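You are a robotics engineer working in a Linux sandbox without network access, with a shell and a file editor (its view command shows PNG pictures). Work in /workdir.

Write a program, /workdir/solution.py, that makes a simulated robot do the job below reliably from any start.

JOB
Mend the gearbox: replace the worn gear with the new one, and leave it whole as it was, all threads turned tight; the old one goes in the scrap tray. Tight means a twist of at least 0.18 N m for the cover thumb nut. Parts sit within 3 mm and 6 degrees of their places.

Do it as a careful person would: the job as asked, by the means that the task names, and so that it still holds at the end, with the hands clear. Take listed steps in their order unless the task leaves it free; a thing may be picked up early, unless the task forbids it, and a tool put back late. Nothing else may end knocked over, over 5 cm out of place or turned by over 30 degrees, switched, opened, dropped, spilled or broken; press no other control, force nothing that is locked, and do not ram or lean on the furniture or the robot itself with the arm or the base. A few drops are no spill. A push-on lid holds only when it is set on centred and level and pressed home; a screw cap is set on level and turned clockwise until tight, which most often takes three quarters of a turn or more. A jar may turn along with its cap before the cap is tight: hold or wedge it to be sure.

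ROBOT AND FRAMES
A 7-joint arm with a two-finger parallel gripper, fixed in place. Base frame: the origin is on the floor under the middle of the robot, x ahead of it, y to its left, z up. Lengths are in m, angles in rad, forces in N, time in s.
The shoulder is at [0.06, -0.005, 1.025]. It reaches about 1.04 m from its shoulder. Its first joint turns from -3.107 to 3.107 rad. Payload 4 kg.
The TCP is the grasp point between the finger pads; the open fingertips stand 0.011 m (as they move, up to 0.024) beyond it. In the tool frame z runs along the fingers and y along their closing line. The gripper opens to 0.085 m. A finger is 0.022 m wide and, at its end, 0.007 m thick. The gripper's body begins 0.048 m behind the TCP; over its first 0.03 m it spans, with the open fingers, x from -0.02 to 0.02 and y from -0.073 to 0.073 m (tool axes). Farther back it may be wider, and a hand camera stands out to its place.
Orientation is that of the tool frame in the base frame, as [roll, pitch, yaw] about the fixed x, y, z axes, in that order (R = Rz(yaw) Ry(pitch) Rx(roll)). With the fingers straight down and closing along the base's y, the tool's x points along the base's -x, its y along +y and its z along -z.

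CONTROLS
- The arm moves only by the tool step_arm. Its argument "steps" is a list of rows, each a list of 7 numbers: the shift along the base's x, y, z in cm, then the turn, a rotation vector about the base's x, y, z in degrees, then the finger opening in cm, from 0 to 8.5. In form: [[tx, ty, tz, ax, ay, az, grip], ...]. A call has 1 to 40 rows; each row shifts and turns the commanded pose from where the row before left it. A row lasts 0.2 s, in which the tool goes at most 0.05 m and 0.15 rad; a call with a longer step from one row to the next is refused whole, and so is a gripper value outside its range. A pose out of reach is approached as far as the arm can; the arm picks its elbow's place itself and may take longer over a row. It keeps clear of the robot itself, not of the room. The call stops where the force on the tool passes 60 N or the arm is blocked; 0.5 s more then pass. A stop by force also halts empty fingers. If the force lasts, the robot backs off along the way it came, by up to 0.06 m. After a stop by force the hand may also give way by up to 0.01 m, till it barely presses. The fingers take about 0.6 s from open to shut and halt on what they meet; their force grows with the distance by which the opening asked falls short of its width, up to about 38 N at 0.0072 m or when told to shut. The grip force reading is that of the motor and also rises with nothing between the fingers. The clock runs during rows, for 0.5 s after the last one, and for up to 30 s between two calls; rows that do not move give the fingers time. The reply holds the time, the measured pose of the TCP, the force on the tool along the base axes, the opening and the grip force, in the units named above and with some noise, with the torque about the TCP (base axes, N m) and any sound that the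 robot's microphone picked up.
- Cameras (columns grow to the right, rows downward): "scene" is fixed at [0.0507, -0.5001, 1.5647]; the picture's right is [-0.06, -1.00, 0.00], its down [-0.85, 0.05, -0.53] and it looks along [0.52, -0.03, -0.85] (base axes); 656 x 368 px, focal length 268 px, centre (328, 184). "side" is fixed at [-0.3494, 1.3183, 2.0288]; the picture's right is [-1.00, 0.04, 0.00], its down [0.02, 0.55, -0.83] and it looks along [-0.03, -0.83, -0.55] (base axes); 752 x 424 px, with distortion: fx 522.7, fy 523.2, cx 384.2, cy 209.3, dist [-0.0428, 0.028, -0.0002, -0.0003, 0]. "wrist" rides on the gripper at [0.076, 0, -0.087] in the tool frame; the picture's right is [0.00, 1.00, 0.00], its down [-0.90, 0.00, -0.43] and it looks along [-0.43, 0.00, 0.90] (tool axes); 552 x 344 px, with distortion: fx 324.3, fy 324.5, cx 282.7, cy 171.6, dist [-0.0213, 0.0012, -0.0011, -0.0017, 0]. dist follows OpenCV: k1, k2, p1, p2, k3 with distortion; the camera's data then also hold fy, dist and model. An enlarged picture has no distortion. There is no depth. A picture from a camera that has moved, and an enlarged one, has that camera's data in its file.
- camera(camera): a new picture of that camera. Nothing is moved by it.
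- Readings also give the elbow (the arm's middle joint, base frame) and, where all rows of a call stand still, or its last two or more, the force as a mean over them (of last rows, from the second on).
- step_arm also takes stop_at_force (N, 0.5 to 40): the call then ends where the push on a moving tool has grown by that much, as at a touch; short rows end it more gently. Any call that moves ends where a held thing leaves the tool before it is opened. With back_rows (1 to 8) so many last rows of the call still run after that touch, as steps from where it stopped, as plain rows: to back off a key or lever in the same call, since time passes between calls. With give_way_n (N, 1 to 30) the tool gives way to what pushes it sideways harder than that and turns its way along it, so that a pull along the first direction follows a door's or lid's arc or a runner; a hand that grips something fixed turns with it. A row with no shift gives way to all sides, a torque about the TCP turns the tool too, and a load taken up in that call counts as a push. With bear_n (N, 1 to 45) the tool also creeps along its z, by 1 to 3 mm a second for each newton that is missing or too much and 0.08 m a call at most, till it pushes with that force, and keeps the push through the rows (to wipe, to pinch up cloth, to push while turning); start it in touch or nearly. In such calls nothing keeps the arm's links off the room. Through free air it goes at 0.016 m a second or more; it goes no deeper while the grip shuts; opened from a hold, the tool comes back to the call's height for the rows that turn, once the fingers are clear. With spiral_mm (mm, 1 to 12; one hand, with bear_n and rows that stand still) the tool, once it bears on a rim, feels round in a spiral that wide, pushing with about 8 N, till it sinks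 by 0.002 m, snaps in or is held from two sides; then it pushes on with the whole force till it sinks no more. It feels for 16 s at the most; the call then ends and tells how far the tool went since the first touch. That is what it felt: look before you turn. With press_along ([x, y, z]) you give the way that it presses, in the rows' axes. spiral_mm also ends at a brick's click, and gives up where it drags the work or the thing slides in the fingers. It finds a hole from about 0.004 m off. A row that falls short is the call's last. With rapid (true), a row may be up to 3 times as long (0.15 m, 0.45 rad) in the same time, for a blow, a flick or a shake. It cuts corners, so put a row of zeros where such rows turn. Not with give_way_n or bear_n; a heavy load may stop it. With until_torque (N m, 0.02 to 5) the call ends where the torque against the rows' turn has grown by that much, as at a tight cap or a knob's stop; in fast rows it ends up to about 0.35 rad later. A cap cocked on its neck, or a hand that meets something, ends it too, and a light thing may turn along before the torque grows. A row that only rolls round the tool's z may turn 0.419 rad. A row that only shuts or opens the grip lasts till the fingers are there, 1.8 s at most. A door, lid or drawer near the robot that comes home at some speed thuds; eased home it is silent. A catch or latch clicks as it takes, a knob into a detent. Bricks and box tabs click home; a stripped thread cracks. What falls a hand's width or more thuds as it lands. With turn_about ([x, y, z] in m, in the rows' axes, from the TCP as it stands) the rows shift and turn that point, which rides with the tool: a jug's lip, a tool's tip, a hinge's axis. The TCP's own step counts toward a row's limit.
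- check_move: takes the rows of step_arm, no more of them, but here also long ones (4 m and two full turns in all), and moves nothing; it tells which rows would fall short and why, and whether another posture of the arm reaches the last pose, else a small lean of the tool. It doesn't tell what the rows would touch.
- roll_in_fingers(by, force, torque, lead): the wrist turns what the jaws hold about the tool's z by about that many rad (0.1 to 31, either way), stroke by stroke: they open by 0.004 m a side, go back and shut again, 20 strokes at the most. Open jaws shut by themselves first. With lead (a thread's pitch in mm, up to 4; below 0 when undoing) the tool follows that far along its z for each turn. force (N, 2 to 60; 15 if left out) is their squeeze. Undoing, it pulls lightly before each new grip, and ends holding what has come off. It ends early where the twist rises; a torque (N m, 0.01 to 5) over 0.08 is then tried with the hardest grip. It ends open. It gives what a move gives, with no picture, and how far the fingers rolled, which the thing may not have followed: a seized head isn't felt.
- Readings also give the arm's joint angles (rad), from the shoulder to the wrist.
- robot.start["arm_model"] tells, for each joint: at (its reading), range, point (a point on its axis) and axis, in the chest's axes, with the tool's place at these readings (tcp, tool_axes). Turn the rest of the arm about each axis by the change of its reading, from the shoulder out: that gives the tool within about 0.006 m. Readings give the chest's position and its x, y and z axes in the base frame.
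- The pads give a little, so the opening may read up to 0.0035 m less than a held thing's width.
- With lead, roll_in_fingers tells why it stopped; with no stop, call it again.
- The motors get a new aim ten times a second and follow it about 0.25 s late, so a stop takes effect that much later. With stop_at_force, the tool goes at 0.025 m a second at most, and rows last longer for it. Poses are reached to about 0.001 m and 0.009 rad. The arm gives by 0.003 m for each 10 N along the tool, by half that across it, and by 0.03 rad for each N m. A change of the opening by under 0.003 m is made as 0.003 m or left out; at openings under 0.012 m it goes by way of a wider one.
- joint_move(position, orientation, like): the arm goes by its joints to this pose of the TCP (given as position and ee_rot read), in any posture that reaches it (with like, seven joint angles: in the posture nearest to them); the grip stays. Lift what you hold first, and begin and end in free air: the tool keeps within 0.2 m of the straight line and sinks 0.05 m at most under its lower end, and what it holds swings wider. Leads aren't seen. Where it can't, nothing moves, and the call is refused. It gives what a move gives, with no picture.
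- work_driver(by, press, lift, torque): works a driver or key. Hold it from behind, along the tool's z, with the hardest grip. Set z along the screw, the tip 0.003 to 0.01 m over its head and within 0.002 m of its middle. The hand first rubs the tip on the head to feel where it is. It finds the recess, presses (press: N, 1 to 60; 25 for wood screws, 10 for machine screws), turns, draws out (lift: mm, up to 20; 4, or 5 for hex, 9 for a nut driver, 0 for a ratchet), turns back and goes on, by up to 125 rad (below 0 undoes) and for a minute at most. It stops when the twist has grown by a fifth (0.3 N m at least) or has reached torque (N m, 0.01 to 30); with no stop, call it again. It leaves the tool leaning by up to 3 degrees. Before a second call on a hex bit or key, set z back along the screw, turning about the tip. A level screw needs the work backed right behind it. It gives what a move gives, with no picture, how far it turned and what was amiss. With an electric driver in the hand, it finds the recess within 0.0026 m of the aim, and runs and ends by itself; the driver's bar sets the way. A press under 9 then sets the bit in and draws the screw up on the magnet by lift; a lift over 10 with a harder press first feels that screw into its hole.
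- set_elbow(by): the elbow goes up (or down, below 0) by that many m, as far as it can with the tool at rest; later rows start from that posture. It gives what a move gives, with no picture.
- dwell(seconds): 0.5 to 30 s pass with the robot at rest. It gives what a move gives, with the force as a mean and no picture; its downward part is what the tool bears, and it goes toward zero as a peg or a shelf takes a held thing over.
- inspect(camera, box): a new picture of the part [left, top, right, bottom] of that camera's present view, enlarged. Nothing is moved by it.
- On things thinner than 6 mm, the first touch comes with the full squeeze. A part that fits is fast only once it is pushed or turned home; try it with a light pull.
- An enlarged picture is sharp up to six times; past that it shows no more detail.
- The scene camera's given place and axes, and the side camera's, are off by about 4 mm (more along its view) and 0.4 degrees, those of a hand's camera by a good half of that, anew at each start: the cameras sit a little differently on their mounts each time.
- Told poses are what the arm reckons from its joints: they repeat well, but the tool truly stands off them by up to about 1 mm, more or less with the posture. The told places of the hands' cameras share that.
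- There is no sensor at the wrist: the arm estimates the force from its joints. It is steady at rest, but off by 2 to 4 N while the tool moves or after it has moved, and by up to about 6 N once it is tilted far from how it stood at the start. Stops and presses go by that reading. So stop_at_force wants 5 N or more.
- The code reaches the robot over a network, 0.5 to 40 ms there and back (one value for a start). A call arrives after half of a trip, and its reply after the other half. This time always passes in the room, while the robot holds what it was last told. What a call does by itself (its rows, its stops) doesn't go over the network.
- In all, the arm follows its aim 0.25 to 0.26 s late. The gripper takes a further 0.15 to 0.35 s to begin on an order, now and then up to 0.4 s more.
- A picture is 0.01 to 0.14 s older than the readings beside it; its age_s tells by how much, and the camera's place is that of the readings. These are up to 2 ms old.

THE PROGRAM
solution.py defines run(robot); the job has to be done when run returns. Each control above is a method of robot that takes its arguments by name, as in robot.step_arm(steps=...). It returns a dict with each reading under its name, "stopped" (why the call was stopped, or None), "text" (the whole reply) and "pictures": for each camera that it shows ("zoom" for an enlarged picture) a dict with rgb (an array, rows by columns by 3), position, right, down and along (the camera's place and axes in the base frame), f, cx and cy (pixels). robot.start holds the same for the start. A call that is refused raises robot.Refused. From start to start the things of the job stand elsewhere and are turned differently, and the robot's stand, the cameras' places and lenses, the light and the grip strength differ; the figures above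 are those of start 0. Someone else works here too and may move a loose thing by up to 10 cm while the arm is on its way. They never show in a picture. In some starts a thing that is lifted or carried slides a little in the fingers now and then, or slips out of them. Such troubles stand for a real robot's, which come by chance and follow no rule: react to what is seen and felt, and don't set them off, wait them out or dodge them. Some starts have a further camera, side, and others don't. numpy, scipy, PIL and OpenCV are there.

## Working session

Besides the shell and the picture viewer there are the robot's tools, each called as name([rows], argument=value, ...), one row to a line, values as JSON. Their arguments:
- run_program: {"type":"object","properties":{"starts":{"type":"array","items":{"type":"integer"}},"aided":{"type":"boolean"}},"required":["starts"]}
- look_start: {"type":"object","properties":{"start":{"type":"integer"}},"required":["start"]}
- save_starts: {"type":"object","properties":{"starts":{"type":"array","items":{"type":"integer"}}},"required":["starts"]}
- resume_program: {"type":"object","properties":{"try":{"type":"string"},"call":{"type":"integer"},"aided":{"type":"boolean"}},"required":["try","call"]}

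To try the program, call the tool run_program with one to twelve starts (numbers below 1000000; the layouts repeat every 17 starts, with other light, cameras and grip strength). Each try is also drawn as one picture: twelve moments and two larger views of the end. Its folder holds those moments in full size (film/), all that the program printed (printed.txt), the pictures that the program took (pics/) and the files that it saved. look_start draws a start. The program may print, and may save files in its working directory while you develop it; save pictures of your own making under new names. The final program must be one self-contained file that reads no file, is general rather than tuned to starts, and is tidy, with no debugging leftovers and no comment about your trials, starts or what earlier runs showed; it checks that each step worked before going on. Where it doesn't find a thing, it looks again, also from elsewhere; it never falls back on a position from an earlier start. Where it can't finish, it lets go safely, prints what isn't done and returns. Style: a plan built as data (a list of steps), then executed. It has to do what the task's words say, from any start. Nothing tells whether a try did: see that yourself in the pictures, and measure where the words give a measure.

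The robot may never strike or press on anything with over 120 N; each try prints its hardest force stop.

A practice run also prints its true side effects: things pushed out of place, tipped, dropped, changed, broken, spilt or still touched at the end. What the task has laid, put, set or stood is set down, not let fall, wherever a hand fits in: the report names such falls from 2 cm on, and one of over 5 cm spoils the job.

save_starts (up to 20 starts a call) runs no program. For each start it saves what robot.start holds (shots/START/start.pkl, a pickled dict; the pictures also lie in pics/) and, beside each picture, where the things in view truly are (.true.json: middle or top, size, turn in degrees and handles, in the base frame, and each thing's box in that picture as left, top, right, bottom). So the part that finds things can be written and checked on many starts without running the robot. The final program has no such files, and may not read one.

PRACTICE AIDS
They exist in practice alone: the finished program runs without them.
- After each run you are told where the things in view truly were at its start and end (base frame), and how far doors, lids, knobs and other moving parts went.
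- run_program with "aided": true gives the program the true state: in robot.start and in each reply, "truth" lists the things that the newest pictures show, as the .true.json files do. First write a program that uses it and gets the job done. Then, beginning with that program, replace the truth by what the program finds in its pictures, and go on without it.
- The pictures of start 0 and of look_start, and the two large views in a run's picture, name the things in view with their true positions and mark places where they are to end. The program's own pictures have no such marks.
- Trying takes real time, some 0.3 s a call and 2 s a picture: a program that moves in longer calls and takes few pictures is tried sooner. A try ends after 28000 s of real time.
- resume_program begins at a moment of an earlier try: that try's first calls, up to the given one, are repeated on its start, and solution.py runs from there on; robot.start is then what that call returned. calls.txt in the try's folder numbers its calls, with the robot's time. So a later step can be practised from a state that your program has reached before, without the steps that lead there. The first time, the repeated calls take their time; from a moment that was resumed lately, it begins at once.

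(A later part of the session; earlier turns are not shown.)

```bash
cd /workdir; cat src/h_job.py
```

```text
# ---------------------------------------------------------------- doing the job

LOOK = 45                                   # how far over a grip the hand stands to look at a part
PULL = 40                                   # the most N with which the cap is pulled off
TIGHT = 0.23                                # N m: the twist asked for, with some to spare for the reading's noise
TRIES = 12


class Mechanic:
    """The steps of the job. Each looks before it moves, and again to see that it has worked."""

    def __init__(self, robot):
        self.arm = Arm(robot)
        self.world = World(robot, self.arm)

    # -- getting about

    def travel(self, target):
        """Go over everything to a pose; over the churn, stay above its tallest part."""
        arm, world = self.arm, self.world
        points = np.vstack([grid(*box.T) for box in hand_boxes(round(arm.opening))])
        if world.held:
            points = np.vstack([points, apply(world.in_hand, world.held.corners)])
        hang = max(-(points @ tool[2, :3]).min() for tool in (arm.aim, target, arm.facing(target[:3, 3])))
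        cruise = max(apply(thing.pose, thing.corners)[:, 2].max() for thing in world.standing()) + 14 + hang
        for tool in arm.aim, target:
            arm.to(shift(z=max(cruise - tool[2, 3], 0)) @ tool).wait(1)
        if not world.over_churn(target[:3, 3]):
            arm.to(shift(z=min(40, arm.aim[2, 3] - target[2, 3])) @ target, 130).to(target, 50)
        arm.arrive()

    def overlook(self, point, height=None):
        """Look straight down on a point of the table from high above."""
        height = max(point[2] + 300, height or 0)
        self.arm.rise(max(height - self.arm.aim[2, 3], 0))
        self.arm.to(self.arm.facing(np.r_[point[:2], height], lean=20)).arrive()
        return self.world.look()

    def around_churn(self):
        """Points from over which the whole table shows."""
        churn = self.world.churn.pose[:3, 3]
        outward = heading(bearing(churn - self.arm.shoulder))
        across = np.cross(UP, outward)
        return [churn + side * across - back * outward for side, back in ((0, 30), (200, 60), (-200, 60), (0, 170))]

    # -- finding things

    def locate_churn(self):
        arm, world = self.arm, self.world
        start = arm.aim[:3, 3]

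        def hints():
            if world.bare is not None:
                yield world.churn.pose[:3, 3]
            for turn in 0, 40, -40, 80, -80:
                if turn:
                    point = arm.shoulder + 500 * heading(bearing(start - arm.shoulder) + turn)
                    yield world.find_lid(self.overlook(np.r_[point[:2], start[2] - 300]))
                for camera in 'scene', 'side':
                    if camera in world.lenses:
                        yield world.find_lid(world.look(camera=camera))

        if not any(foot is not None and world.find_churn(self.overlook(foot, start[2])) for foot in hints()):
            raise Trouble('the churn is not to be seen')

    def follow_churn(self):
        if not self.world.fit_churn([self.world.look()]):
            self.locate_churn()
            raise Trouble('the churn has moved')

    def find(self, thing):
        """Search for a thing where it was last seen, then all over the table."""
        world = self.world
        points = self.around_churn()
        if thing.last_pose is not None:
            points.insert(0, np.r_[apply(thing.last_pose, thing.middle)[:2], world.table])
        for aside in np.zeros(3), *(70 * heading(angle) for angle in (45, 165, 285)):
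            least = FOUND + 0.05 if aside.any() else SURE
            for point in np.add(points, aside):
                view = self.overlook(point)
                if world.over_churn(point + 200 * UP) and not world.fit_churn([view]):
                    self.locate_churn()
                elif world.search(view, thing, least):
                    return
        raise Missing(f'the {thing.name} is not to be found')

    def confirm(self, thing):
        """Look at a thing from where the hand is, and search for it if it is not where it should be."""
        if not self.world.see(thing, 12):
            thing.lose()
            self.find(thing)

    def survey(self):
        """Find the churn, how the hand camera truly sits, the trays, the new gear and the bare table."""
        arm, world = self.arm, self.world
        self.locate_churn()
        views = []
        for twist in 0, -90, 90:
            arm.to(arm.facing(apply(world.churn.pose, 248 * UP), twist))
            arm.grip = 40
            arm.arrive()
            views.append(world.look())
        world.calibrate(views, world.look(apply(arm.tool, corners_of(pad_faces(arm.opening)))))
        world.find_crank(views)
        arm.grip, views = 85, []
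        wanted = [world.things[name] for name in ('scrap tray', 'spares tray', 'new gear')]
        for point in self.around_churn()[:3]:
            views.append(self.overlook(point))
            world.map_table(views)
            for thing in wanted:
                if thing.pose is None and len(views) > 1:
                    world.search(views[-1], thing)
        for thing in wanted[::2]:
            if thing.pose is None:
                self.find(thing)
        world.square_up(wanted[2], wanted[1])
        for name in 'cover', 'pinion':
            Planner(world, world.things[name]).keep_room()

    # -- taking a part

    def grasp(self, part, goal):
        arm, world = self.arm, self.world
        for _ in range(3):
            if part.pose is None:
                self.find(part)
            grip, expected = Planner(world, part).grip_for(goal), part.pose
            if grip is None:
                self.shove(part)
                raise Trouble('it lay where the fingers could not get round it, and has been pushed aside')
            arm.grip = grip.opening
            self.travel(shift(z=LOOK) @ expected @ grip.tool)
            if world.on_churn(part):
                self.follow_churn()
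            if not world.see(part):
                part.lose()
                world.search(world.look(), part)
            if part.pose is not None and is_near(expected @ grip.tool, part.pose @ grip.tool):
                break
        else:
            raise Trouble('it does not stay where it is seen')
        target = part.pose @ grip.tool
        arm.to(shift(z=LOOK - 5) @ target, 25).to(target, 25).go(stop_at_force=8)
        if arm.tool[2, 3] > target[2, 3] + 2.5:
            raise Trouble('the fingers met something')
        arm.jaws(0).go()
        if abs(arm.opening - grip.width) > (grip.width - 3 if grip.rough else 4):
            raise Trouble('the fingers missed it')
        world.held, world.grip = part, grip
        world.in_hand = pose((inv(arm.tool) @ target)[:3, 3] * (1, 0, 1)) @ inv(grip.tool)

    def shove(self, part):
        """Push a part out into the open with the shut fingers, and draw them back the way they came."""
        arm = self.arm
        start, along = Planner(self.world, part).shove()
        arm.grip = 0
        self.travel(shift(z=LOOK) @ start)
        if arm.to(start, 25).go(stop_at_force=8):
            raise Trouble('the fingers met something')
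        arm.to(pose((SHOVE + RUN_UP - 7) * along) @ start, 25).go(stop_at_force=8)
        part.pose = pose(SHOVE * along) @ part.pose
        arm.to(start, 50).go()

    def lift(self, height, most=12):
        arm = self.arm
        if arm.rise(height, 25).go(stop_at_force=most) or arm.tool[2, 3] < arm.aim[2, 3] - 5:
            raise Trouble('it does not come free')
        self.check_grip()

    def check_grip(self):
        if self.arm.opening < 3:
            raise Trouble('it has slipped out of the fingers')
        if self.arm.opening < self.world.grip.width - 4:
            self.world.grip = replace(self.world.grip, firm=False)

    def take(self, part, goal):
        self.grasp(part, goal)
        if not self.world.on_pin(part):
            return self.lift(10)
        if part.name == 'cap':
            return self.lift(part.tip + 4 + GIVE * PULL, PULL)
        if part.thread is not None:
            self.unscrew(part)
        self.lift(part.tip + 4)

    # -- nuts

    def turn_nut(self, nut, angle):
        """Turn the held nut along its thread, counter-clockwise if positive."""
        rise = PITCH * angle / 360
        self.arm.circle(nut.pose[:3, 3], angle, rise).go()
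        self.check_grip()
        nut.pose, nut.thread = shift(z=rise) @ nut.pose, nut.thread - angle

    def regrip(self, nut, twist):
        """Let go of the nut, swing the hand round to a twist and take it again."""
        arm, hold = self.arm, nut.holds[0]
        point = apply(nut.pose, hold.centre) + (fingertip(hold.width) - 6) * UP
        arm.jaws(hold.width + 7).to(arm.facing(point + 8 * UP, arm.twist)).circle(point, twist - arm.twist)
        arm.rise(-8, 25).wait(1).jaws(0)
        self.world.in_hand = inv(arm.aim) @ nut.pose

    def unscrew(self, nut):
        nut.thread = max(nut.thread, 300)
        self.turn_nut(nut, TWIST - self.arm.twist)
        while nut.thread > -130:
            self.regrip(nut, -TWIST)
            self.turn_nut(nut, min(2 * TWIST, nut.thread + 135))
        nut.thread = 0

    def start_thread(self, nut):
        """Give the nut its first turn, and try with a light pull whether the thread has taken."""
        arm = self.arm
        nut.thread = 0
        self.turn_nut(nut, -TWIST - arm.twist)
        height = arm.tool[2, 3]
        arm.rise(8, 25).go(stop_at_force=6)
        if arm.tool[2, 3] > height + 5:
            nut.thread = 0
            raise Trouble('its thread does not take')

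    def screw_on(self, nut):
        """Turn the nut down until the fingers, at their hardest, ride up on its flats and the twist shows it tight."""
        arm, torques, stuck = self.arm, [], False
        self.start_thread(nut)
        while nut.thread < THREAD + 500:
            self.regrip(nut, TWIST)
            self.turn_nut(nut, -np.clip(THREAD - 150 - nut.thread, 0, 2 * TWIST))
            torques.append(arm.torque[2])
            narrowest = arm.opening
            while arm.twist > 14 - TWIST:
                self.turn_nut(nut, -15)
                torques.append(arm.torque[2])
                narrowest = min(narrowest, arm.opening)
                stuck |= arm.opening > narrowest + 0.7
                rise = max(torques[-3:]) - np.median(torques[:6])
                if stuck and rise > TIGHT:
                    print(f'{nut.name}: tight at {rise:.2f} N m')
                    nut.thread = THREAD
                    return
        raise Trouble('it does not get tight')

    # -- putting a part down

    def carry(self, part, goal):
        """Bring the held part over the next place on its way to the goal. Gives that place as place_for does."""
        world = self.world
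        for _ in range(4):
            place, rest, kind = Planner(world, part).place_for(goal)
            expected = place @ inv(world.in_hand)
            self.travel(shift(z=part.tip + 12 if kind == 'seat' else max(28, part.middle[2] + 5)) @ expected)
            self.check_grip()
            carrier = world.things['scrap tray'] if kind == 'scrap tray' else world.churn
            before = carrier.pose
            if kind == 'seat':
                self.follow_churn()
            elif kind == 'scrap tray':
                self.confirm(carrier)
            world.see_held()
            place, rest = carrier.pose @ inv(before) @ [place, rest]
            if is_near(expected, place @ inv(world.in_hand), 1 if kind == 'seat' and part.thread is not None else 8):
                return place, rest, kind
        raise Trouble('it does not hold still in the fingers')

    def insert(self, part, seat):
        """Lower the held part onto its pin, feeling for the hole and for the gaps between teeth."""
        arm, world = self.arm, self.world
        target = seat @ inv(world.in_hand)
        arm.to(shift(z=max(arm.aim[2, 3] - target[2, 3] - 5, part.tip + 5)) @ target, 25).go(stop_at_force=10)
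        height = arm.lower(target, part.mouth + 3)
        for turn in 7.5, -15, 22.5, -30, 0:
            if height < part.bite + (2.2 if part.thread is None else 5):
                return
            if not turn or part.thread is not None:
                break
            if 0 < part.period < 360 and height < 11:
                arm.rise(2, 25).circle(seat[:3, 3], turn).go()
                height = arm.lower(shift(z=target[2, 3] - arm.aim[2, 3]) @ arm.aim, height + 2)
            elif abs(turn) < 20:
                arm.wait(2).go(bear_n=8, spiral_mm=3, press_along=[0, 0, -1])
                height = arm.tool[2, 3] - target[2, 3]
        raise Trouble('it does not go down on its pin')

    def turn_home(self, part):
        """Turn the held part on its pin until it points as it did at first."""
        arm, home = self.arm, self.world.home(part)
        off = wrap(yaw_of(arm.tool @ self.world.in_hand) - yaw_of(home), max(part.period, 90))
        if abs(off) > 1.5:
            arm.rise(0.5).circle(home[:3, 3], -off).go()

    def press_home(self, cap):
        """Press on the middle of the cap with the tips of the shut fingers until it is heard to snap on."""
        arm, top = self.arm, apply(cap.pose, cap.corners[:, 2].max() * UP)
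        tool = arm.within_reach(arm.facing(top + (fingertip(0) + 10) * UP, arm.twist))
        tips = apply(tool, grid((-11, 11), (-7, 7), [fingertip(0)]))
        lowness = np.exp(2 * (tips[:, 2].min() - tips[:, 2]))
        tool = pose(top - np.average(tips, axis=0, weights=lowness)) @ tool
        arm.jaws(0).to(shift(z=15) @ tool, 50).arrive()
        if abs(arm.lower(tool, 6)) > 3:
            raise Trouble('the fingers do not meet its top')
        arm.press()
        arm.rise(LOOK, 100).arrive()
        if not arm.snapped:
            raise Trouble('it does not snap on')

    def release(self, part, place):
        """Let go of the part, and look whether it stays in its place."""
        arm, world = self.arm, self.world
        world.held, part.pose = None, place
        arm.jaws(arm.opening + 8).rise(10, 50).rise(LOOK - 10, 100).arrive()
        if world.on_churn(part):
            self.follow_churn()
        if not world.see(part):
            raise Trouble('it is not where it was put')

    def put(self, part, goal):
        """Put the held part down at the goal, or on the way there. Gives the kind of the place."""
        arm, world = self.arm, self.world
        place, rest, kind = self.carry(part, goal)
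        if kind != 'seat':
            height = arm.lower(place @ inv(world.in_hand), 5)
            if height > (25 if world.grip.rough else 6):
                world.avoid(place[:3, 3], part.radius + 30)
                raise Trouble('something lies in its way')
            self.release(part, rest)
            return kind
        self.insert(part, place)
        if part.thread is not None:
            part.pose = shift(z=part.bite) @ place
            self.screw_on(part)
        elif part.period and part.name != 'cover':
            self.turn_home(part)
        self.release(part, upright(world.home(part)[:3, 3], yaw_of(arm.tool @ world.in_hand)))
        if not world.seated(part):
            raise Trouble('it does not sit in its place')
        if part.name in ('cover', 'collar'):
            world.see_pinion()
        if part.name == 'cap' and not arm.snapped:
            self.press_home(part)
        return kind

    def back_off(self, part):
        """After trouble: lift the part clear if it is still held and comes freely, or else let go of it."""
        arm, world = self.arm, self.world
        if world.held:
            with suppress(Trouble):
                self.check_grip()
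                return self.lift(part.tip + 8)
            world.held, part.pose = None, arm.tool @ world.in_hand
        part.lose()
        arm.jaws(max(arm.opening + 8, arm.grip)).rise(LOOK, 50).go()

    def bring(self, name, goal):
        """Bring a part to its goal ('table', 'scrap tray' or 'seat'), from wherever it is or gets to."""
        part, setbacks = self.world.things[name], 0
        for _ in range(TRIES):
            try:
                if not self.world.held:
                    setbacks = 0
                    self.take(part, goal)
                if self.put(part, goal if setbacks < 2 else 'table') == goal:
                    return
            except Missing:
                raise
            except Trouble as trouble:
                print(f'{part.name}: {trouble}')
                setbacks += 1
                self.back_off(part)
        raise Trouble(f'the {part.name} did not get there in {TRIES} tries')

    # -- the end

    def check_scrap(self):
        """Look whether the worn gear still lies in the scrap tray, and lay it there again if it does not."""
        tray, gear = self.world.things['scrap tray'], self.world.things['worn gear']
        self.overlook(tray.pose[:3, 3])
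        self.confirm(tray)
        self.confirm(gear)
        if not is_within(tray, apply(gear.pose, gear.middle), 45):
            self.bring('worn gear', 'scrap tray')

    def true_up(self):
        """Turn the crank back to where it pointed, should it have swung aside."""
        world, crank = self.world, self.world.crank
        for _ in range(3):
            if not world.see(crank):
                raise Trouble('the crank is not to be seen')
            if abs(yaw_of(inv(world.home(crank)) @ crank.pose)) < 2.5:
                return
            self.grasp(crank, 'seat')
            self.turn_home(crank)
            self.release(crank, world.home(crank) @ SAGS[0])
        raise Trouble('the crank does not point as it did')

    def check(self):
        """Look whether all that shows of the gearbox is in its place."""
        arm, world = self.arm, self.world
        arm.grip = 85
        self.travel(arm.facing(apply(world.churn.pose, 260 * UP)))
        self.follow_churn()
        parts = [world.things[name] for name in ('cover', 'left nut', 'front nut', 'crank', 'cap')]
        amiss = [part.name for part in parts if not (world.see(part) and world.seated(part))]
        amiss += [] if arm.snapped else ['the snap fit of the cap']
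        if amiss:
            raise Trouble(f'not in place: {", ".join(amiss)}')

    def retire(self):
        """Set down or let go of whatever is held, and take the hand away."""
        arm, world = self.arm, self.world
        if world.held:
            with suppress(Trouble):
                self.put(world.held, 'table')
        with suppress(Trouble):
            if world.held:
                arm.lower(shift(z=world.table - arm.aim[2, 3]) @ arm.aim, 5)
            arm.jaws(arm.opening + 8).rise(max(world.table + 330 - arm.aim[2, 3], 0), 100).go()


def is_near(a, b, angle=8.0):
    return norm(a[:3, 3] - b[:3, 3]) < 8 and norm(lean_of(a) - lean_of(b)) < angle and norm(turn_of(inv(a) @ b)) < 15


# ---------------------------------------------------------------- the plan

PLAN = [
    ('look the work over', Mechanic.survey),
    ('pull off the cap', Mechanic.bring, 'cap', 'table'),
    ('lift off the crank', Mechanic.bring, 'crank', 'table'),
    ('lift off the collar', Mechanic.bring, 'collar', 'table'),
    ('unscrew the front thumb nut', Mechanic.bring, 'front nut', 'table'),
    ('unscrew the left thumb nut', Mechanic.bring, 'left nut', 'table'),
    ('lift off the cover', Mechanic.bring, 'cover', 'table'),
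    ('take out the pinion', Mechanic.bring, 'pinion', 'table'),
    ('take out the green gear', Mechanic.bring, 'green gear', 'table'),
    ('lay the worn gear in the scrap tray', Mechanic.bring, 'worn gear', 'scrap tray'),
    ('fit the new gear', Mechanic.bring, 'new gear', 'seat'),
    ('fit the green gear', Mechanic.bring, 'green gear', 'seat'),
    ('fit the pinion', Mechanic.bring, 'pinion', 'seat'),
    ('fit the cover', Mechanic.bring, 'cover', 'seat'),
    ('screw the left thumb nut tight', Mechanic.bring, 'left nut', 'seat'),
    ('screw the front thumb nut tight', Mechanic.bring, 'front nut', 'seat'),
    ('fit the collar', Mechanic.bring, 'collar', 'seat'),
    ('fit the crank', Mechanic.bring, 'crank', 'seat'),
    ('press on the cap', Mechanic.bring, 'cap', 'seat'),
    ('true up the crank', Mechanic.true_up),
    ('check the scrap tray', Mechanic.check_scrap),
    ('check the gearbox', Mechanic.check),
]


def run(robot):
    mechanic = Mechanic(robot)
    for number, (words, action, *arguments) in enumerate(PLAN):
        try:
            action(mechanic, *arguments)
        except Trouble as trouble:
            print(f'Stopped: {trouble}. Not done: {"; ".join(step[0] for step in PLAN[number:])}.')
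            break
        print(f'Done: {words}')
    mechanic.retire()
```

```bash
cd /workdir; cat src/g_plan.py
```

```text
# ---------------------------------------------------------------- choosing grips and places

SPARE = 14                                  # how much wider than a part the fingers come down
MOST_LEAN = 72
EASE = 12                                   # from how far a tilt any part drops back into its rest
REGRIP = 50                                 # the cost of putting a part down on its way
AWKWARD = 150                               # the cost from which a way is compared with roundabout ones
SHOVE, RUN_UP = 55, 19                      # how far a part is pushed, and how far behind it the fingers come down
RELIEF_CELL = 2.0
CLEARANCES = ({2: np.inf, 6: 8}, {6: np.inf, 12: 25, 24: 8})    # costs by distance, for the fingers and for the rest
ORIGIN = np.zeros((1, 3))


@dataclass(frozen=True)
class Grip:
    tool: np.ndarray                        # in the part's frame
    width: float
    cost: float = 0.0
    firm: bool = True                       # good for work on the gearbox
    rough: bool = False                     # not at one of the part's holds, so that the part may shift
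    side: float = 0.0                       # how far round a round part it is from the same grip in grips_of

    @property
    def opening(self):
        return min(self.width + SPARE, 85)


@dataclass(frozen=True)
class Places:
    """Where a part may be brought: to each of the poses moved to each of the spots, at a cost."""
    kind: str                               # 'seat', 'scrap tray', 'table' or 'way station'
    poses: np.ndarray
    spots: np.ndarray
    costs: np.ndarray
    alike: int = 1                          # so many poses in a row differ only by a round part's turn about its axis

    def poses_for(self, grip):
        return self.poses if self.kind == 'seat' else self.poses @ spin(-grip.side)


@lru_cache(None)
def grips_of(part):
    """The ways to hold a part: for a round one from one side only, since any other is as good."""
    grips = []
    for rank, hold in enumerate(part.holds):
        for side, pitch, depth in grid([0] if part.round else [0, 180], np.arange(-180, 180, 7.5), (6, 3.5, 1)):
            tool = (pose(hold.centre, hold.turn) @ spin(side) @ pose(turn=(0, pitch, 0))
                    @ FLIP @ shift(z=depth - fingertip(hold.width)))
            grips.append(Grip(tool, hold.width, 12 * rank + 4 * (6 - depth), rank == 0 and depth > 3))
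    return grips


@lru_cache(None)
def hand_points(opening):
    """Points over the fingers, then over the rest of the hand, each followed by the direction that it faces."""
    def faces(boxes, step):
        for low, high in boxes:
            for axis in range(3):
                for sign, end in (-1, low), (1, high):
                    points = grid(*([end[k]] if k == axis else np.linspace(a, b, math.ceil((b - a) / step) + 1)
                                    for k, (a, b) in enumerate(zip(low, high))))
                    yield np.c_[points, np.tile(sign * np.eye(3)[axis], (len(points), 1))]

    boxes = hand_boxes(opening)
    return np.vstack([*faces(boxes[[0, 1, 3, 4]], 5.6)]), np.vstack([*faces(boxes[[2, 5, 6, 7, 8]], 17)])


class Planner:
    """Chooses how to take a part and where to put it, for a hand that comes from above."""

    def __init__(self, world, part):
        self.world, self.arm, self.part = world, world.arm, part
        size = (round(2 * EXTENT / RELIEF_CELL) + 1,) * 2
        heights = cv2.resize(300 * world.blocked.astype(np.float32), size, interpolation=cv2.INTER_NEAREST)
        for thing in world.standing(part):
            points = apply(thing.pose, thing.skin)
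            np.maximum.at(heights, self.cells(points), points[:, 2] - world.table)
        self.relief = {margin: cv2.dilate(heights, cv2.getStructuringElement(cv2.MORPH_ELLIPSE, (margin + 1,) * 2))
                       for margins in CLEARANCES for margin in margins}
        self.bare = cv2.resize(world.bare, size, interpolation=cv2.INTER_NEAREST) & (self.relief[2] < 1)
        self.skin = part.skin[::1 + len(part.skin) // 300]

    def cells(self, points):
        index = (points[..., :2] - self.world.map_middle[:2] + EXTENT) / RELIEF_CELL + 0.5
        index = index.clip(0, 2 * EXTENT / RELIEF_CELL).astype(int)
        return index[..., 0], index[..., 1]

    # -- what a pose of the hand costs; infinite if it cannot be had

    def crowding(self, tool, spots, opening):
        """How close the hand comes to the table and to other things, when moved to each of the spots."""
        costs = np.zeros(len(spots))
        for points, gap, margins in zip(hand_points(round(opening)), (1, 5), CLEARANCES):
            points = apply(tool, points[points[:, 3:] @ tool[2, :3] < -0.05, :3])
            heights = points[:, 2] + spots[0, 2] - self.world.table - gap
            if heights.min() < 0:
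                return np.inf
            cells = self.cells(points + spots[:, None])
            for margin, cost in margins.items():
                costs[(heights < self.relief[margin][cells]).any(1)] += cost
        return costs

    def fouls(self, grip, tools):
        """Whether the hand, as it comes down and shuts, would meet the part itself beside its hold."""
        points = apply(inv(grip.tool), self.skin)
        wide = abs(points[:, 1]) > grip.width / 2 + 2
        under = points - np.arange(0, 41, 8)[:, None, None, None] * tools[:, None, 2, :3]
        fingers_hit = wide & (abs(under[..., 0]) < 12) & (under[..., 2] < fingertip(grip.width) + 1)
        return (fingers_hit | (abs(under[..., 0]) < 25) & (under[..., 2] < -44)).any((0, 2))

    def strain(self, tools, on_pin):
        """How awkward tool poses are for the arm."""
        twist, bend, span = self.arm.posture(tools)
        lean = angle_between(-tools[..., :3, 2], UP)
        short = self.arm.shortfall(shift(z=self.part.tip if on_pin else 10) @ tools)
        possible = (abs(twist) <= TWIST) & (20 < bend) & (bend < 112) & (span > 330)
        possible &= short <= (self.part.slop if on_pin else 1.5)
        costs = 0.6 * lean + 0.03 * abs(twist) + 3 * short
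        if on_pin:
            possible &= lean <= (MOST_LEAN if self.part.thread is None else 0.5)
            costs += 2 * AWKWARD * (lean > 20)
        return np.where(possible, costs, np.inf)

    def efforts(self, grip, places, on_pin=False):
        """The places' costs, with those of the hand that holds the part there."""
        tools = places.poses @ grip.tool
        able = (abs(tools[:, 2, 1]) < 0.35) & (angle_between(-tools[:, :3, 2], UP) < MOST_LEAN) & (grip.firm >= on_pin)
        costs = np.full(places.costs.shape, np.inf)
        if able.any() and costs.size:
            able[able] = ~self.fouls(grip, tools[able])
            moved = np.repeat(tools[able, None], len(places.spots), 1)
            moved[..., :3, 3] += places.spots
            costs[able] = places.costs[able] + self.strain(moved, on_pin)
        for tool, row in zip(tools, costs):
            if np.isfinite(row).any():
                row[np.isfinite(row)] += self.crowding(tool, places.spots[np.isfinite(row)], grip.opening)
        return costs

    def eased(self, grip, place):
        """A pose from which the part tips into a place by itself, so that the hand need not lean so far."""
        lean = lean_of(place @ grip.tool)
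        ease = min(norm(lean) - 25, self.part.settle if tilt_of(place) < 1 else EASE)
        if ease <= 0:
            return place
        foot = np.r_[apply(place, self.part.middle)[:2], apply(place, self.part.corners)[:, 2].min()]
        return self.part.resting(pose(turn=-ease * lean / norm(lean)) @ place, foot)

    def arrivals(self, grip, places):
        """The cost of putting the part, so held, in each of the places."""
        if places.kind == 'seat':
            ready = (self.arm.posture(places.poses @ grip.tool)[0] >= TWIST - 20) | (self.part.thread is None)
            return np.where(ready[:, None], self.efforts(grip, places, True), np.inf)
        poses = places.poses_for(grip)
        near = angle_between(-(poses @ grip.tool)[:, :3, 2], UP) < MOST_LEAN + max(self.part.settle, EASE)
        poses = [self.eased(grip, place) if worth_it else place for place, worth_it in zip(poses, near)]
        return self.efforts(grip, replace(places, poses=shift(z=3) @ poses))

    # -- the options

    def picks(self):
        """The ways to take the part as it lies, cheapest first, as (cost, number in grips_of, grip)."""
        part, up, found = self.part, self.part.pose[2, :3], []
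        sides = [0] if not part.round else range(0, 360, 15) if abs(up[2]) > 0.95 else bearing(up) + np.r_[0, 180]
        here = Places('', part.pose @ [spin(side) for side in sides], ORIGIN, np.zeros((len(sides), 1)))
        for number, grip in enumerate(grips_of(part)):
            for side, cost in zip(sides, self.efforts(grip, here, self.world.on_pin(part))[:, 0]):
                if cost < np.inf:
                    turned = replace(grip, tool=spin(side) @ grip.tool, side=side)
                    swing = abs(self.arm.posture(part.pose @ turned.tool)[0] - self.arm.twist)
                    found.append((cost + grip.cost + 0.03 * swing, number, turned))
        return sorted(found, key=first)

    def pinches(self):
        """Rough grips across the part, however it lies, cheapest first, as (cost, grip)."""
        part, found, side = self.part, [], bearing(self.part.pose[2]) * self.part.round
        skin, here = apply(part.pose, part.skin), Places('', part.pose[None], ORIGIN, np.zeros((1, 1)))
        for centre in apply(part.pose, [part.middle, *(hold.centre for hold in part.holds)]):
            for yaw, pitch in grid(np.arange(0, 360, 15), np.arange(-45, 46, 7.5)):
                frame = upright(centre, yaw) @ pose(turn=(0, pitch, 0)) @ FLIP
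                depth = min(12, (centre[2] - skin[:, 2].min() - 2 - 11 * abs(frame[2, 0])) / -frame[2, 2])
                points = apply(inv(frame), skin)
                across = points[(abs(points[:, 0]) < 11) & (points[:, 2] < depth), 1]
                width = np.ptp(across) if len(across) else 0
                if 6 < width < 79 and depth > 0:
                    tool = frame @ shift(y=across.min() + width / 2, z=depth - fingertip(width))
                    grip = Grip(inv(part.pose) @ tool, width, firm=False, rough=True, side=side)
                    found.append((self.efforts(grip, here)[0, 0] + 0.2 * width - depth, grip))
        return sorted((option for option in found if option[0] < np.inf), key=first)

    def seats(self):
        yaws = np.arange(0, 360, max(self.part.period, 90) if self.part.period else 15)
        poses = np.array([self.world.seat_of(self.part) @ spin(yaw) for yaw in yaws])
        return Places('seat', poses, ORIGIN, 25.0 * (yaws[:, None] > 0) * (self.part.thread is None))

    def scrap(self):
        floor = apply(self.world.things['scrap tray'].pose, TRAY_FLOOR * UP)
        poses = [self.part.resting(spin(yaw) @ pose(turn=rest), floor)
                 for rest in self.part.steady_rests for yaw in range(0, 360, 15)]
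        return Places('scrap tray', np.array(poses), ORIGIN, np.zeros((len(poses), 1)))

    def parking(self, kind, rest=UPRIGHT):
        """Bare spots beside the churn where the part, in a rest, has room around it."""
        part, churn, bare = self.part, self.world.churn.pose, self.bare.copy()
        for other, place in self.world.kept_for.items():
            if kind == 'table' and other is not part and self.world.seated(other):
                cv2.fillConvexPoly(bare, cv2.convexHull(np.c_[self.cells(apply(place, other.corners))[::-1]]), 0)
        room = RELIEF_CELL * cv2.distanceTransform(bare, cv2.DIST_L2, 5)
        across = np.arange(-390, 391, 15 if kind == 'table' else 39)
        spots = churn[:3, 3] + grid(across, across, [0.0])
        spots = spots[room[self.cells(spots)] > 15]
        flips = (0, 180) if part.round and rest not in (UPRIGHT, ON_HEAD) else (0,)
        poses = np.array([part.resting(spin(yaw_of(churn) + yaw) @ pose(turn=rest) @ spin(flip), np.zeros(3))
                          for yaw in range(0, 360, 15 if kind == 'table' else 30) for flip in flips])
        gaps = np.array([room[self.cells(spots[:, None] + apply(place, self.skin[::2]))].min(1) for place in poses])
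        offsets = spots - churn[:3, 3]
        outward = offsets @ heading(bearing(churn[:3, 3] - self.arm.shoulder))
        brink = np.maximum(170 - np.array([self.world.inland[self.world.cell_of(spot)] for spot in spots]), 0)
        costs = (0.12 * abs(np.linalg.norm(offsets, axis=1) - 175) + 1.3 * np.maximum(40 - gaps, 0)
                 + 0.06 * np.maximum(outward, 0) + (0.002 if part.name == 'cover' else 0.006) * brink ** 2)
        costs[gaps < 8] = np.inf
        return Places(kind, poses, spots, costs, len(poses) if part.round and len(flips) == 1 else len(flips))

    def makeshift(self, goal):
        """The places that will do for a part that is only to be out of the way and cannot be stood up."""
        options = [self.parking('table', rest) for rest in self.part.steady_rests[1:] if goal == 'table']
        return [replace(places, costs=places.costs + 5 * AWKWARD) for places in options]

    def places(self, goal):
        return self.seats() if goal == 'seat' else self.scrap() if goal == 'scrap tray' else self.parking(goal)

    def routes(self, goal):
        """Ways to the goal on which the part is put down and taken anew, perhaps more than once.

        Gives for each of grips_of the cost from there on, and the way stations with the same.
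        """
        grips, goals = grips_of(self.part), self.places(goal)
        stations = [self.parking('way station', rest) for rest in self.part.steady_rests]
        if goal == 'table':
            goals = stations[0]
        direct = np.array([self.arrivals(grip, goals).min(initial=np.inf) for grip in grips])
        ins = [np.array([self.arrivals(grip, station) for grip in grips]) for station in stations]
        outs = [np.array([self.efforts(grip, station) + grip.cost for grip in grips]) for station in stations]
        onward, rests = direct, []
        for _ in range(3):
            rests = [(out + onward[:, None, None]).min(0) + REGRIP for out in outs]
            rests = [rest.reshape(-1, station.alike, len(station.spots)).min(1).repeat(station.alike, 0)
                     for rest, station in zip(rests, stations)]
            onward = np.min([direct, *((way + rest).min((1, 2), initial=np.inf) for way, rest in zip(ins, rests))], 0)
        return onward, [replace(station, costs=station.costs + rest) for station, rest in zip(stations, rests)]

    # -- the choice

    def grip_for(self, goal):
        """The grip with which the part gets to its goal, or else nearer to that. None if there is no way to take it."""
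        picks, places, options = self.picks(), self.places(goal), []
        for cost, _, grip in picks[:400]:
            if len(options) > (20 if goal == 'seat' else 2):
                break
            more = self.arrivals(grip, places).min(initial=np.inf)
            if more < AWKWARD:
                options.append((cost + more, grip))
        if not options:
            onward, stations = self.routes(goal)
            options = [(cost + onward[number], grip) for cost, number, grip in picks if onward[number] < np.inf]
        if not options:
            options = [(cost + self.best_place(grip, [places, *stations, *self.makeshift(goal)])[0], grip)
                       for cost, grip in self.pinches()[:20]]
        cost, grip = min(options, key=first, default=(np.inf, None))
        return grip if cost < np.inf else None

    def shoves(self, way):
        """The tool poses from which the shut fingers can push the part along a bearing, as (cost, pose)."""
        skin, middle = apply(self.part.pose, self.skin), apply(self.part.pose, self.part.middle)
        behind = middle + (((skin - middle) @ heading(way)).min() - RUN_UP) * heading(way)
        for side, lean, aside in grid((-90, 90), np.arange(-45, 46, 15), (-7, 0, 7)):
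            frame = upright(behind, way + side) @ pose((aside, 0, 0), (0, lean, 0)) @ FLIP
            depth = (middle[2] - skin[:, 2].min() - 2.5 - 11 * abs(frame[2, 0])) / -frame[2, 2]
            tool = frame @ shift(z=depth - fingertip(0))
            cost = self.strain(np.array([tool, pose((SHOVE + RUN_UP) * heading(way)) @ tool]), False).max()
            if cost < np.inf:
                yield cost + self.crowding(tool, ORIGIN, 0) + abs(aside), tool

    def shove(self):
        """How to push the part out into the open: the tool's pose behind it, and the direction."""
        part, world, found = self.part, self.world, []
        skin, steps = apply(part.pose, self.skin), np.linspace(0, 1, 6)[:, None, None]
        tightest = min(world.clearance(skin, part), 0) - 1.5
        for way in range(0, 360, 10):
            moved = skin + SHOVE * steps * heading(way)
            if not world.on_churn(part) and world.clearance(moved, part) > tightest:
                hemmed = sum(np.mean(relief[self.cells(moved[-1])] > TRAY_FLOOR + 1) for relief in self.relief.values())
                brink = max(90 - world.inland[world.cell_of(moved[-1].mean(0))], 0)
                found += [(cost + 40 * hemmed + 0.03 * brink ** 2, tool, heading(way))
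                          for cost, tool in self.shoves(way) if cost < np.inf]
        hand = np.vstack(hand_points(0))[:, :3]
        for _, tool, along in sorted(found, key=first)[:40]:
            if world.clearance(apply(tool, hand) + (SHOVE + RUN_UP) * steps * along, part) > 2:
                return tool, along
        raise Trouble('there is no way to take it')

    def best_place(self, grip, options):
        """The cheapest place among several sets of them, as (cost, pose, kind)."""
        found = [(np.inf, None, None)]
        for places in options:
            costs = self.arrivals(grip, places)
            for k in np.argsort(costs, axis=None)[:min(60, np.isfinite(costs).sum())]:
                turn, spot = np.unravel_index(k, costs.shape)
                place = pose(places.spots[spot]) @ places.poses_for(grip)[turn]
                swing = abs(self.arm.posture(place @ grip.tool)[0] - self.arm.twist)
                found.append((costs[turn, spot] + 0.05 * swing, place, places.kind))
        return min(found, key=first)

    def keep_room(self):
        """Keep a spot on the table free for the part."""
        usual = min(grips_of(self.part), key=lambda grip: grip.cost + norm(lean_of(grip.tool)))
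        _, place, kind = self.best_place(usual, [self.parking('table')])
        if kind:
            self.world.kept_for[self.part] = place

    def place_for(self, goal):
        """For the held part: the pose in which to let go of it, the pose that it then takes, and the kind of place."""
        grip = replace(self.world.grip, tool=inv(self.world.in_hand))
        places = self.places(goal)
        cost, place, kind = self.best_place(grip, [places])
        if cost > AWKWARD:
            cost, place, kind = self.best_place(grip, [places, *self.routes(goal)[1], *self.makeshift(goal)])
        if not kind:                        # it has slid so far in that the fingertips touch down first
            cost, place, kind = self.best_place(replace(grip, tool=grip.tool @ shift(z=-5)), [self.parking('table')])
        if not kind:
            raise Trouble('there is no place to put it')
        return place if kind == 'seat' else self.eased(grip, place), place, kind
```

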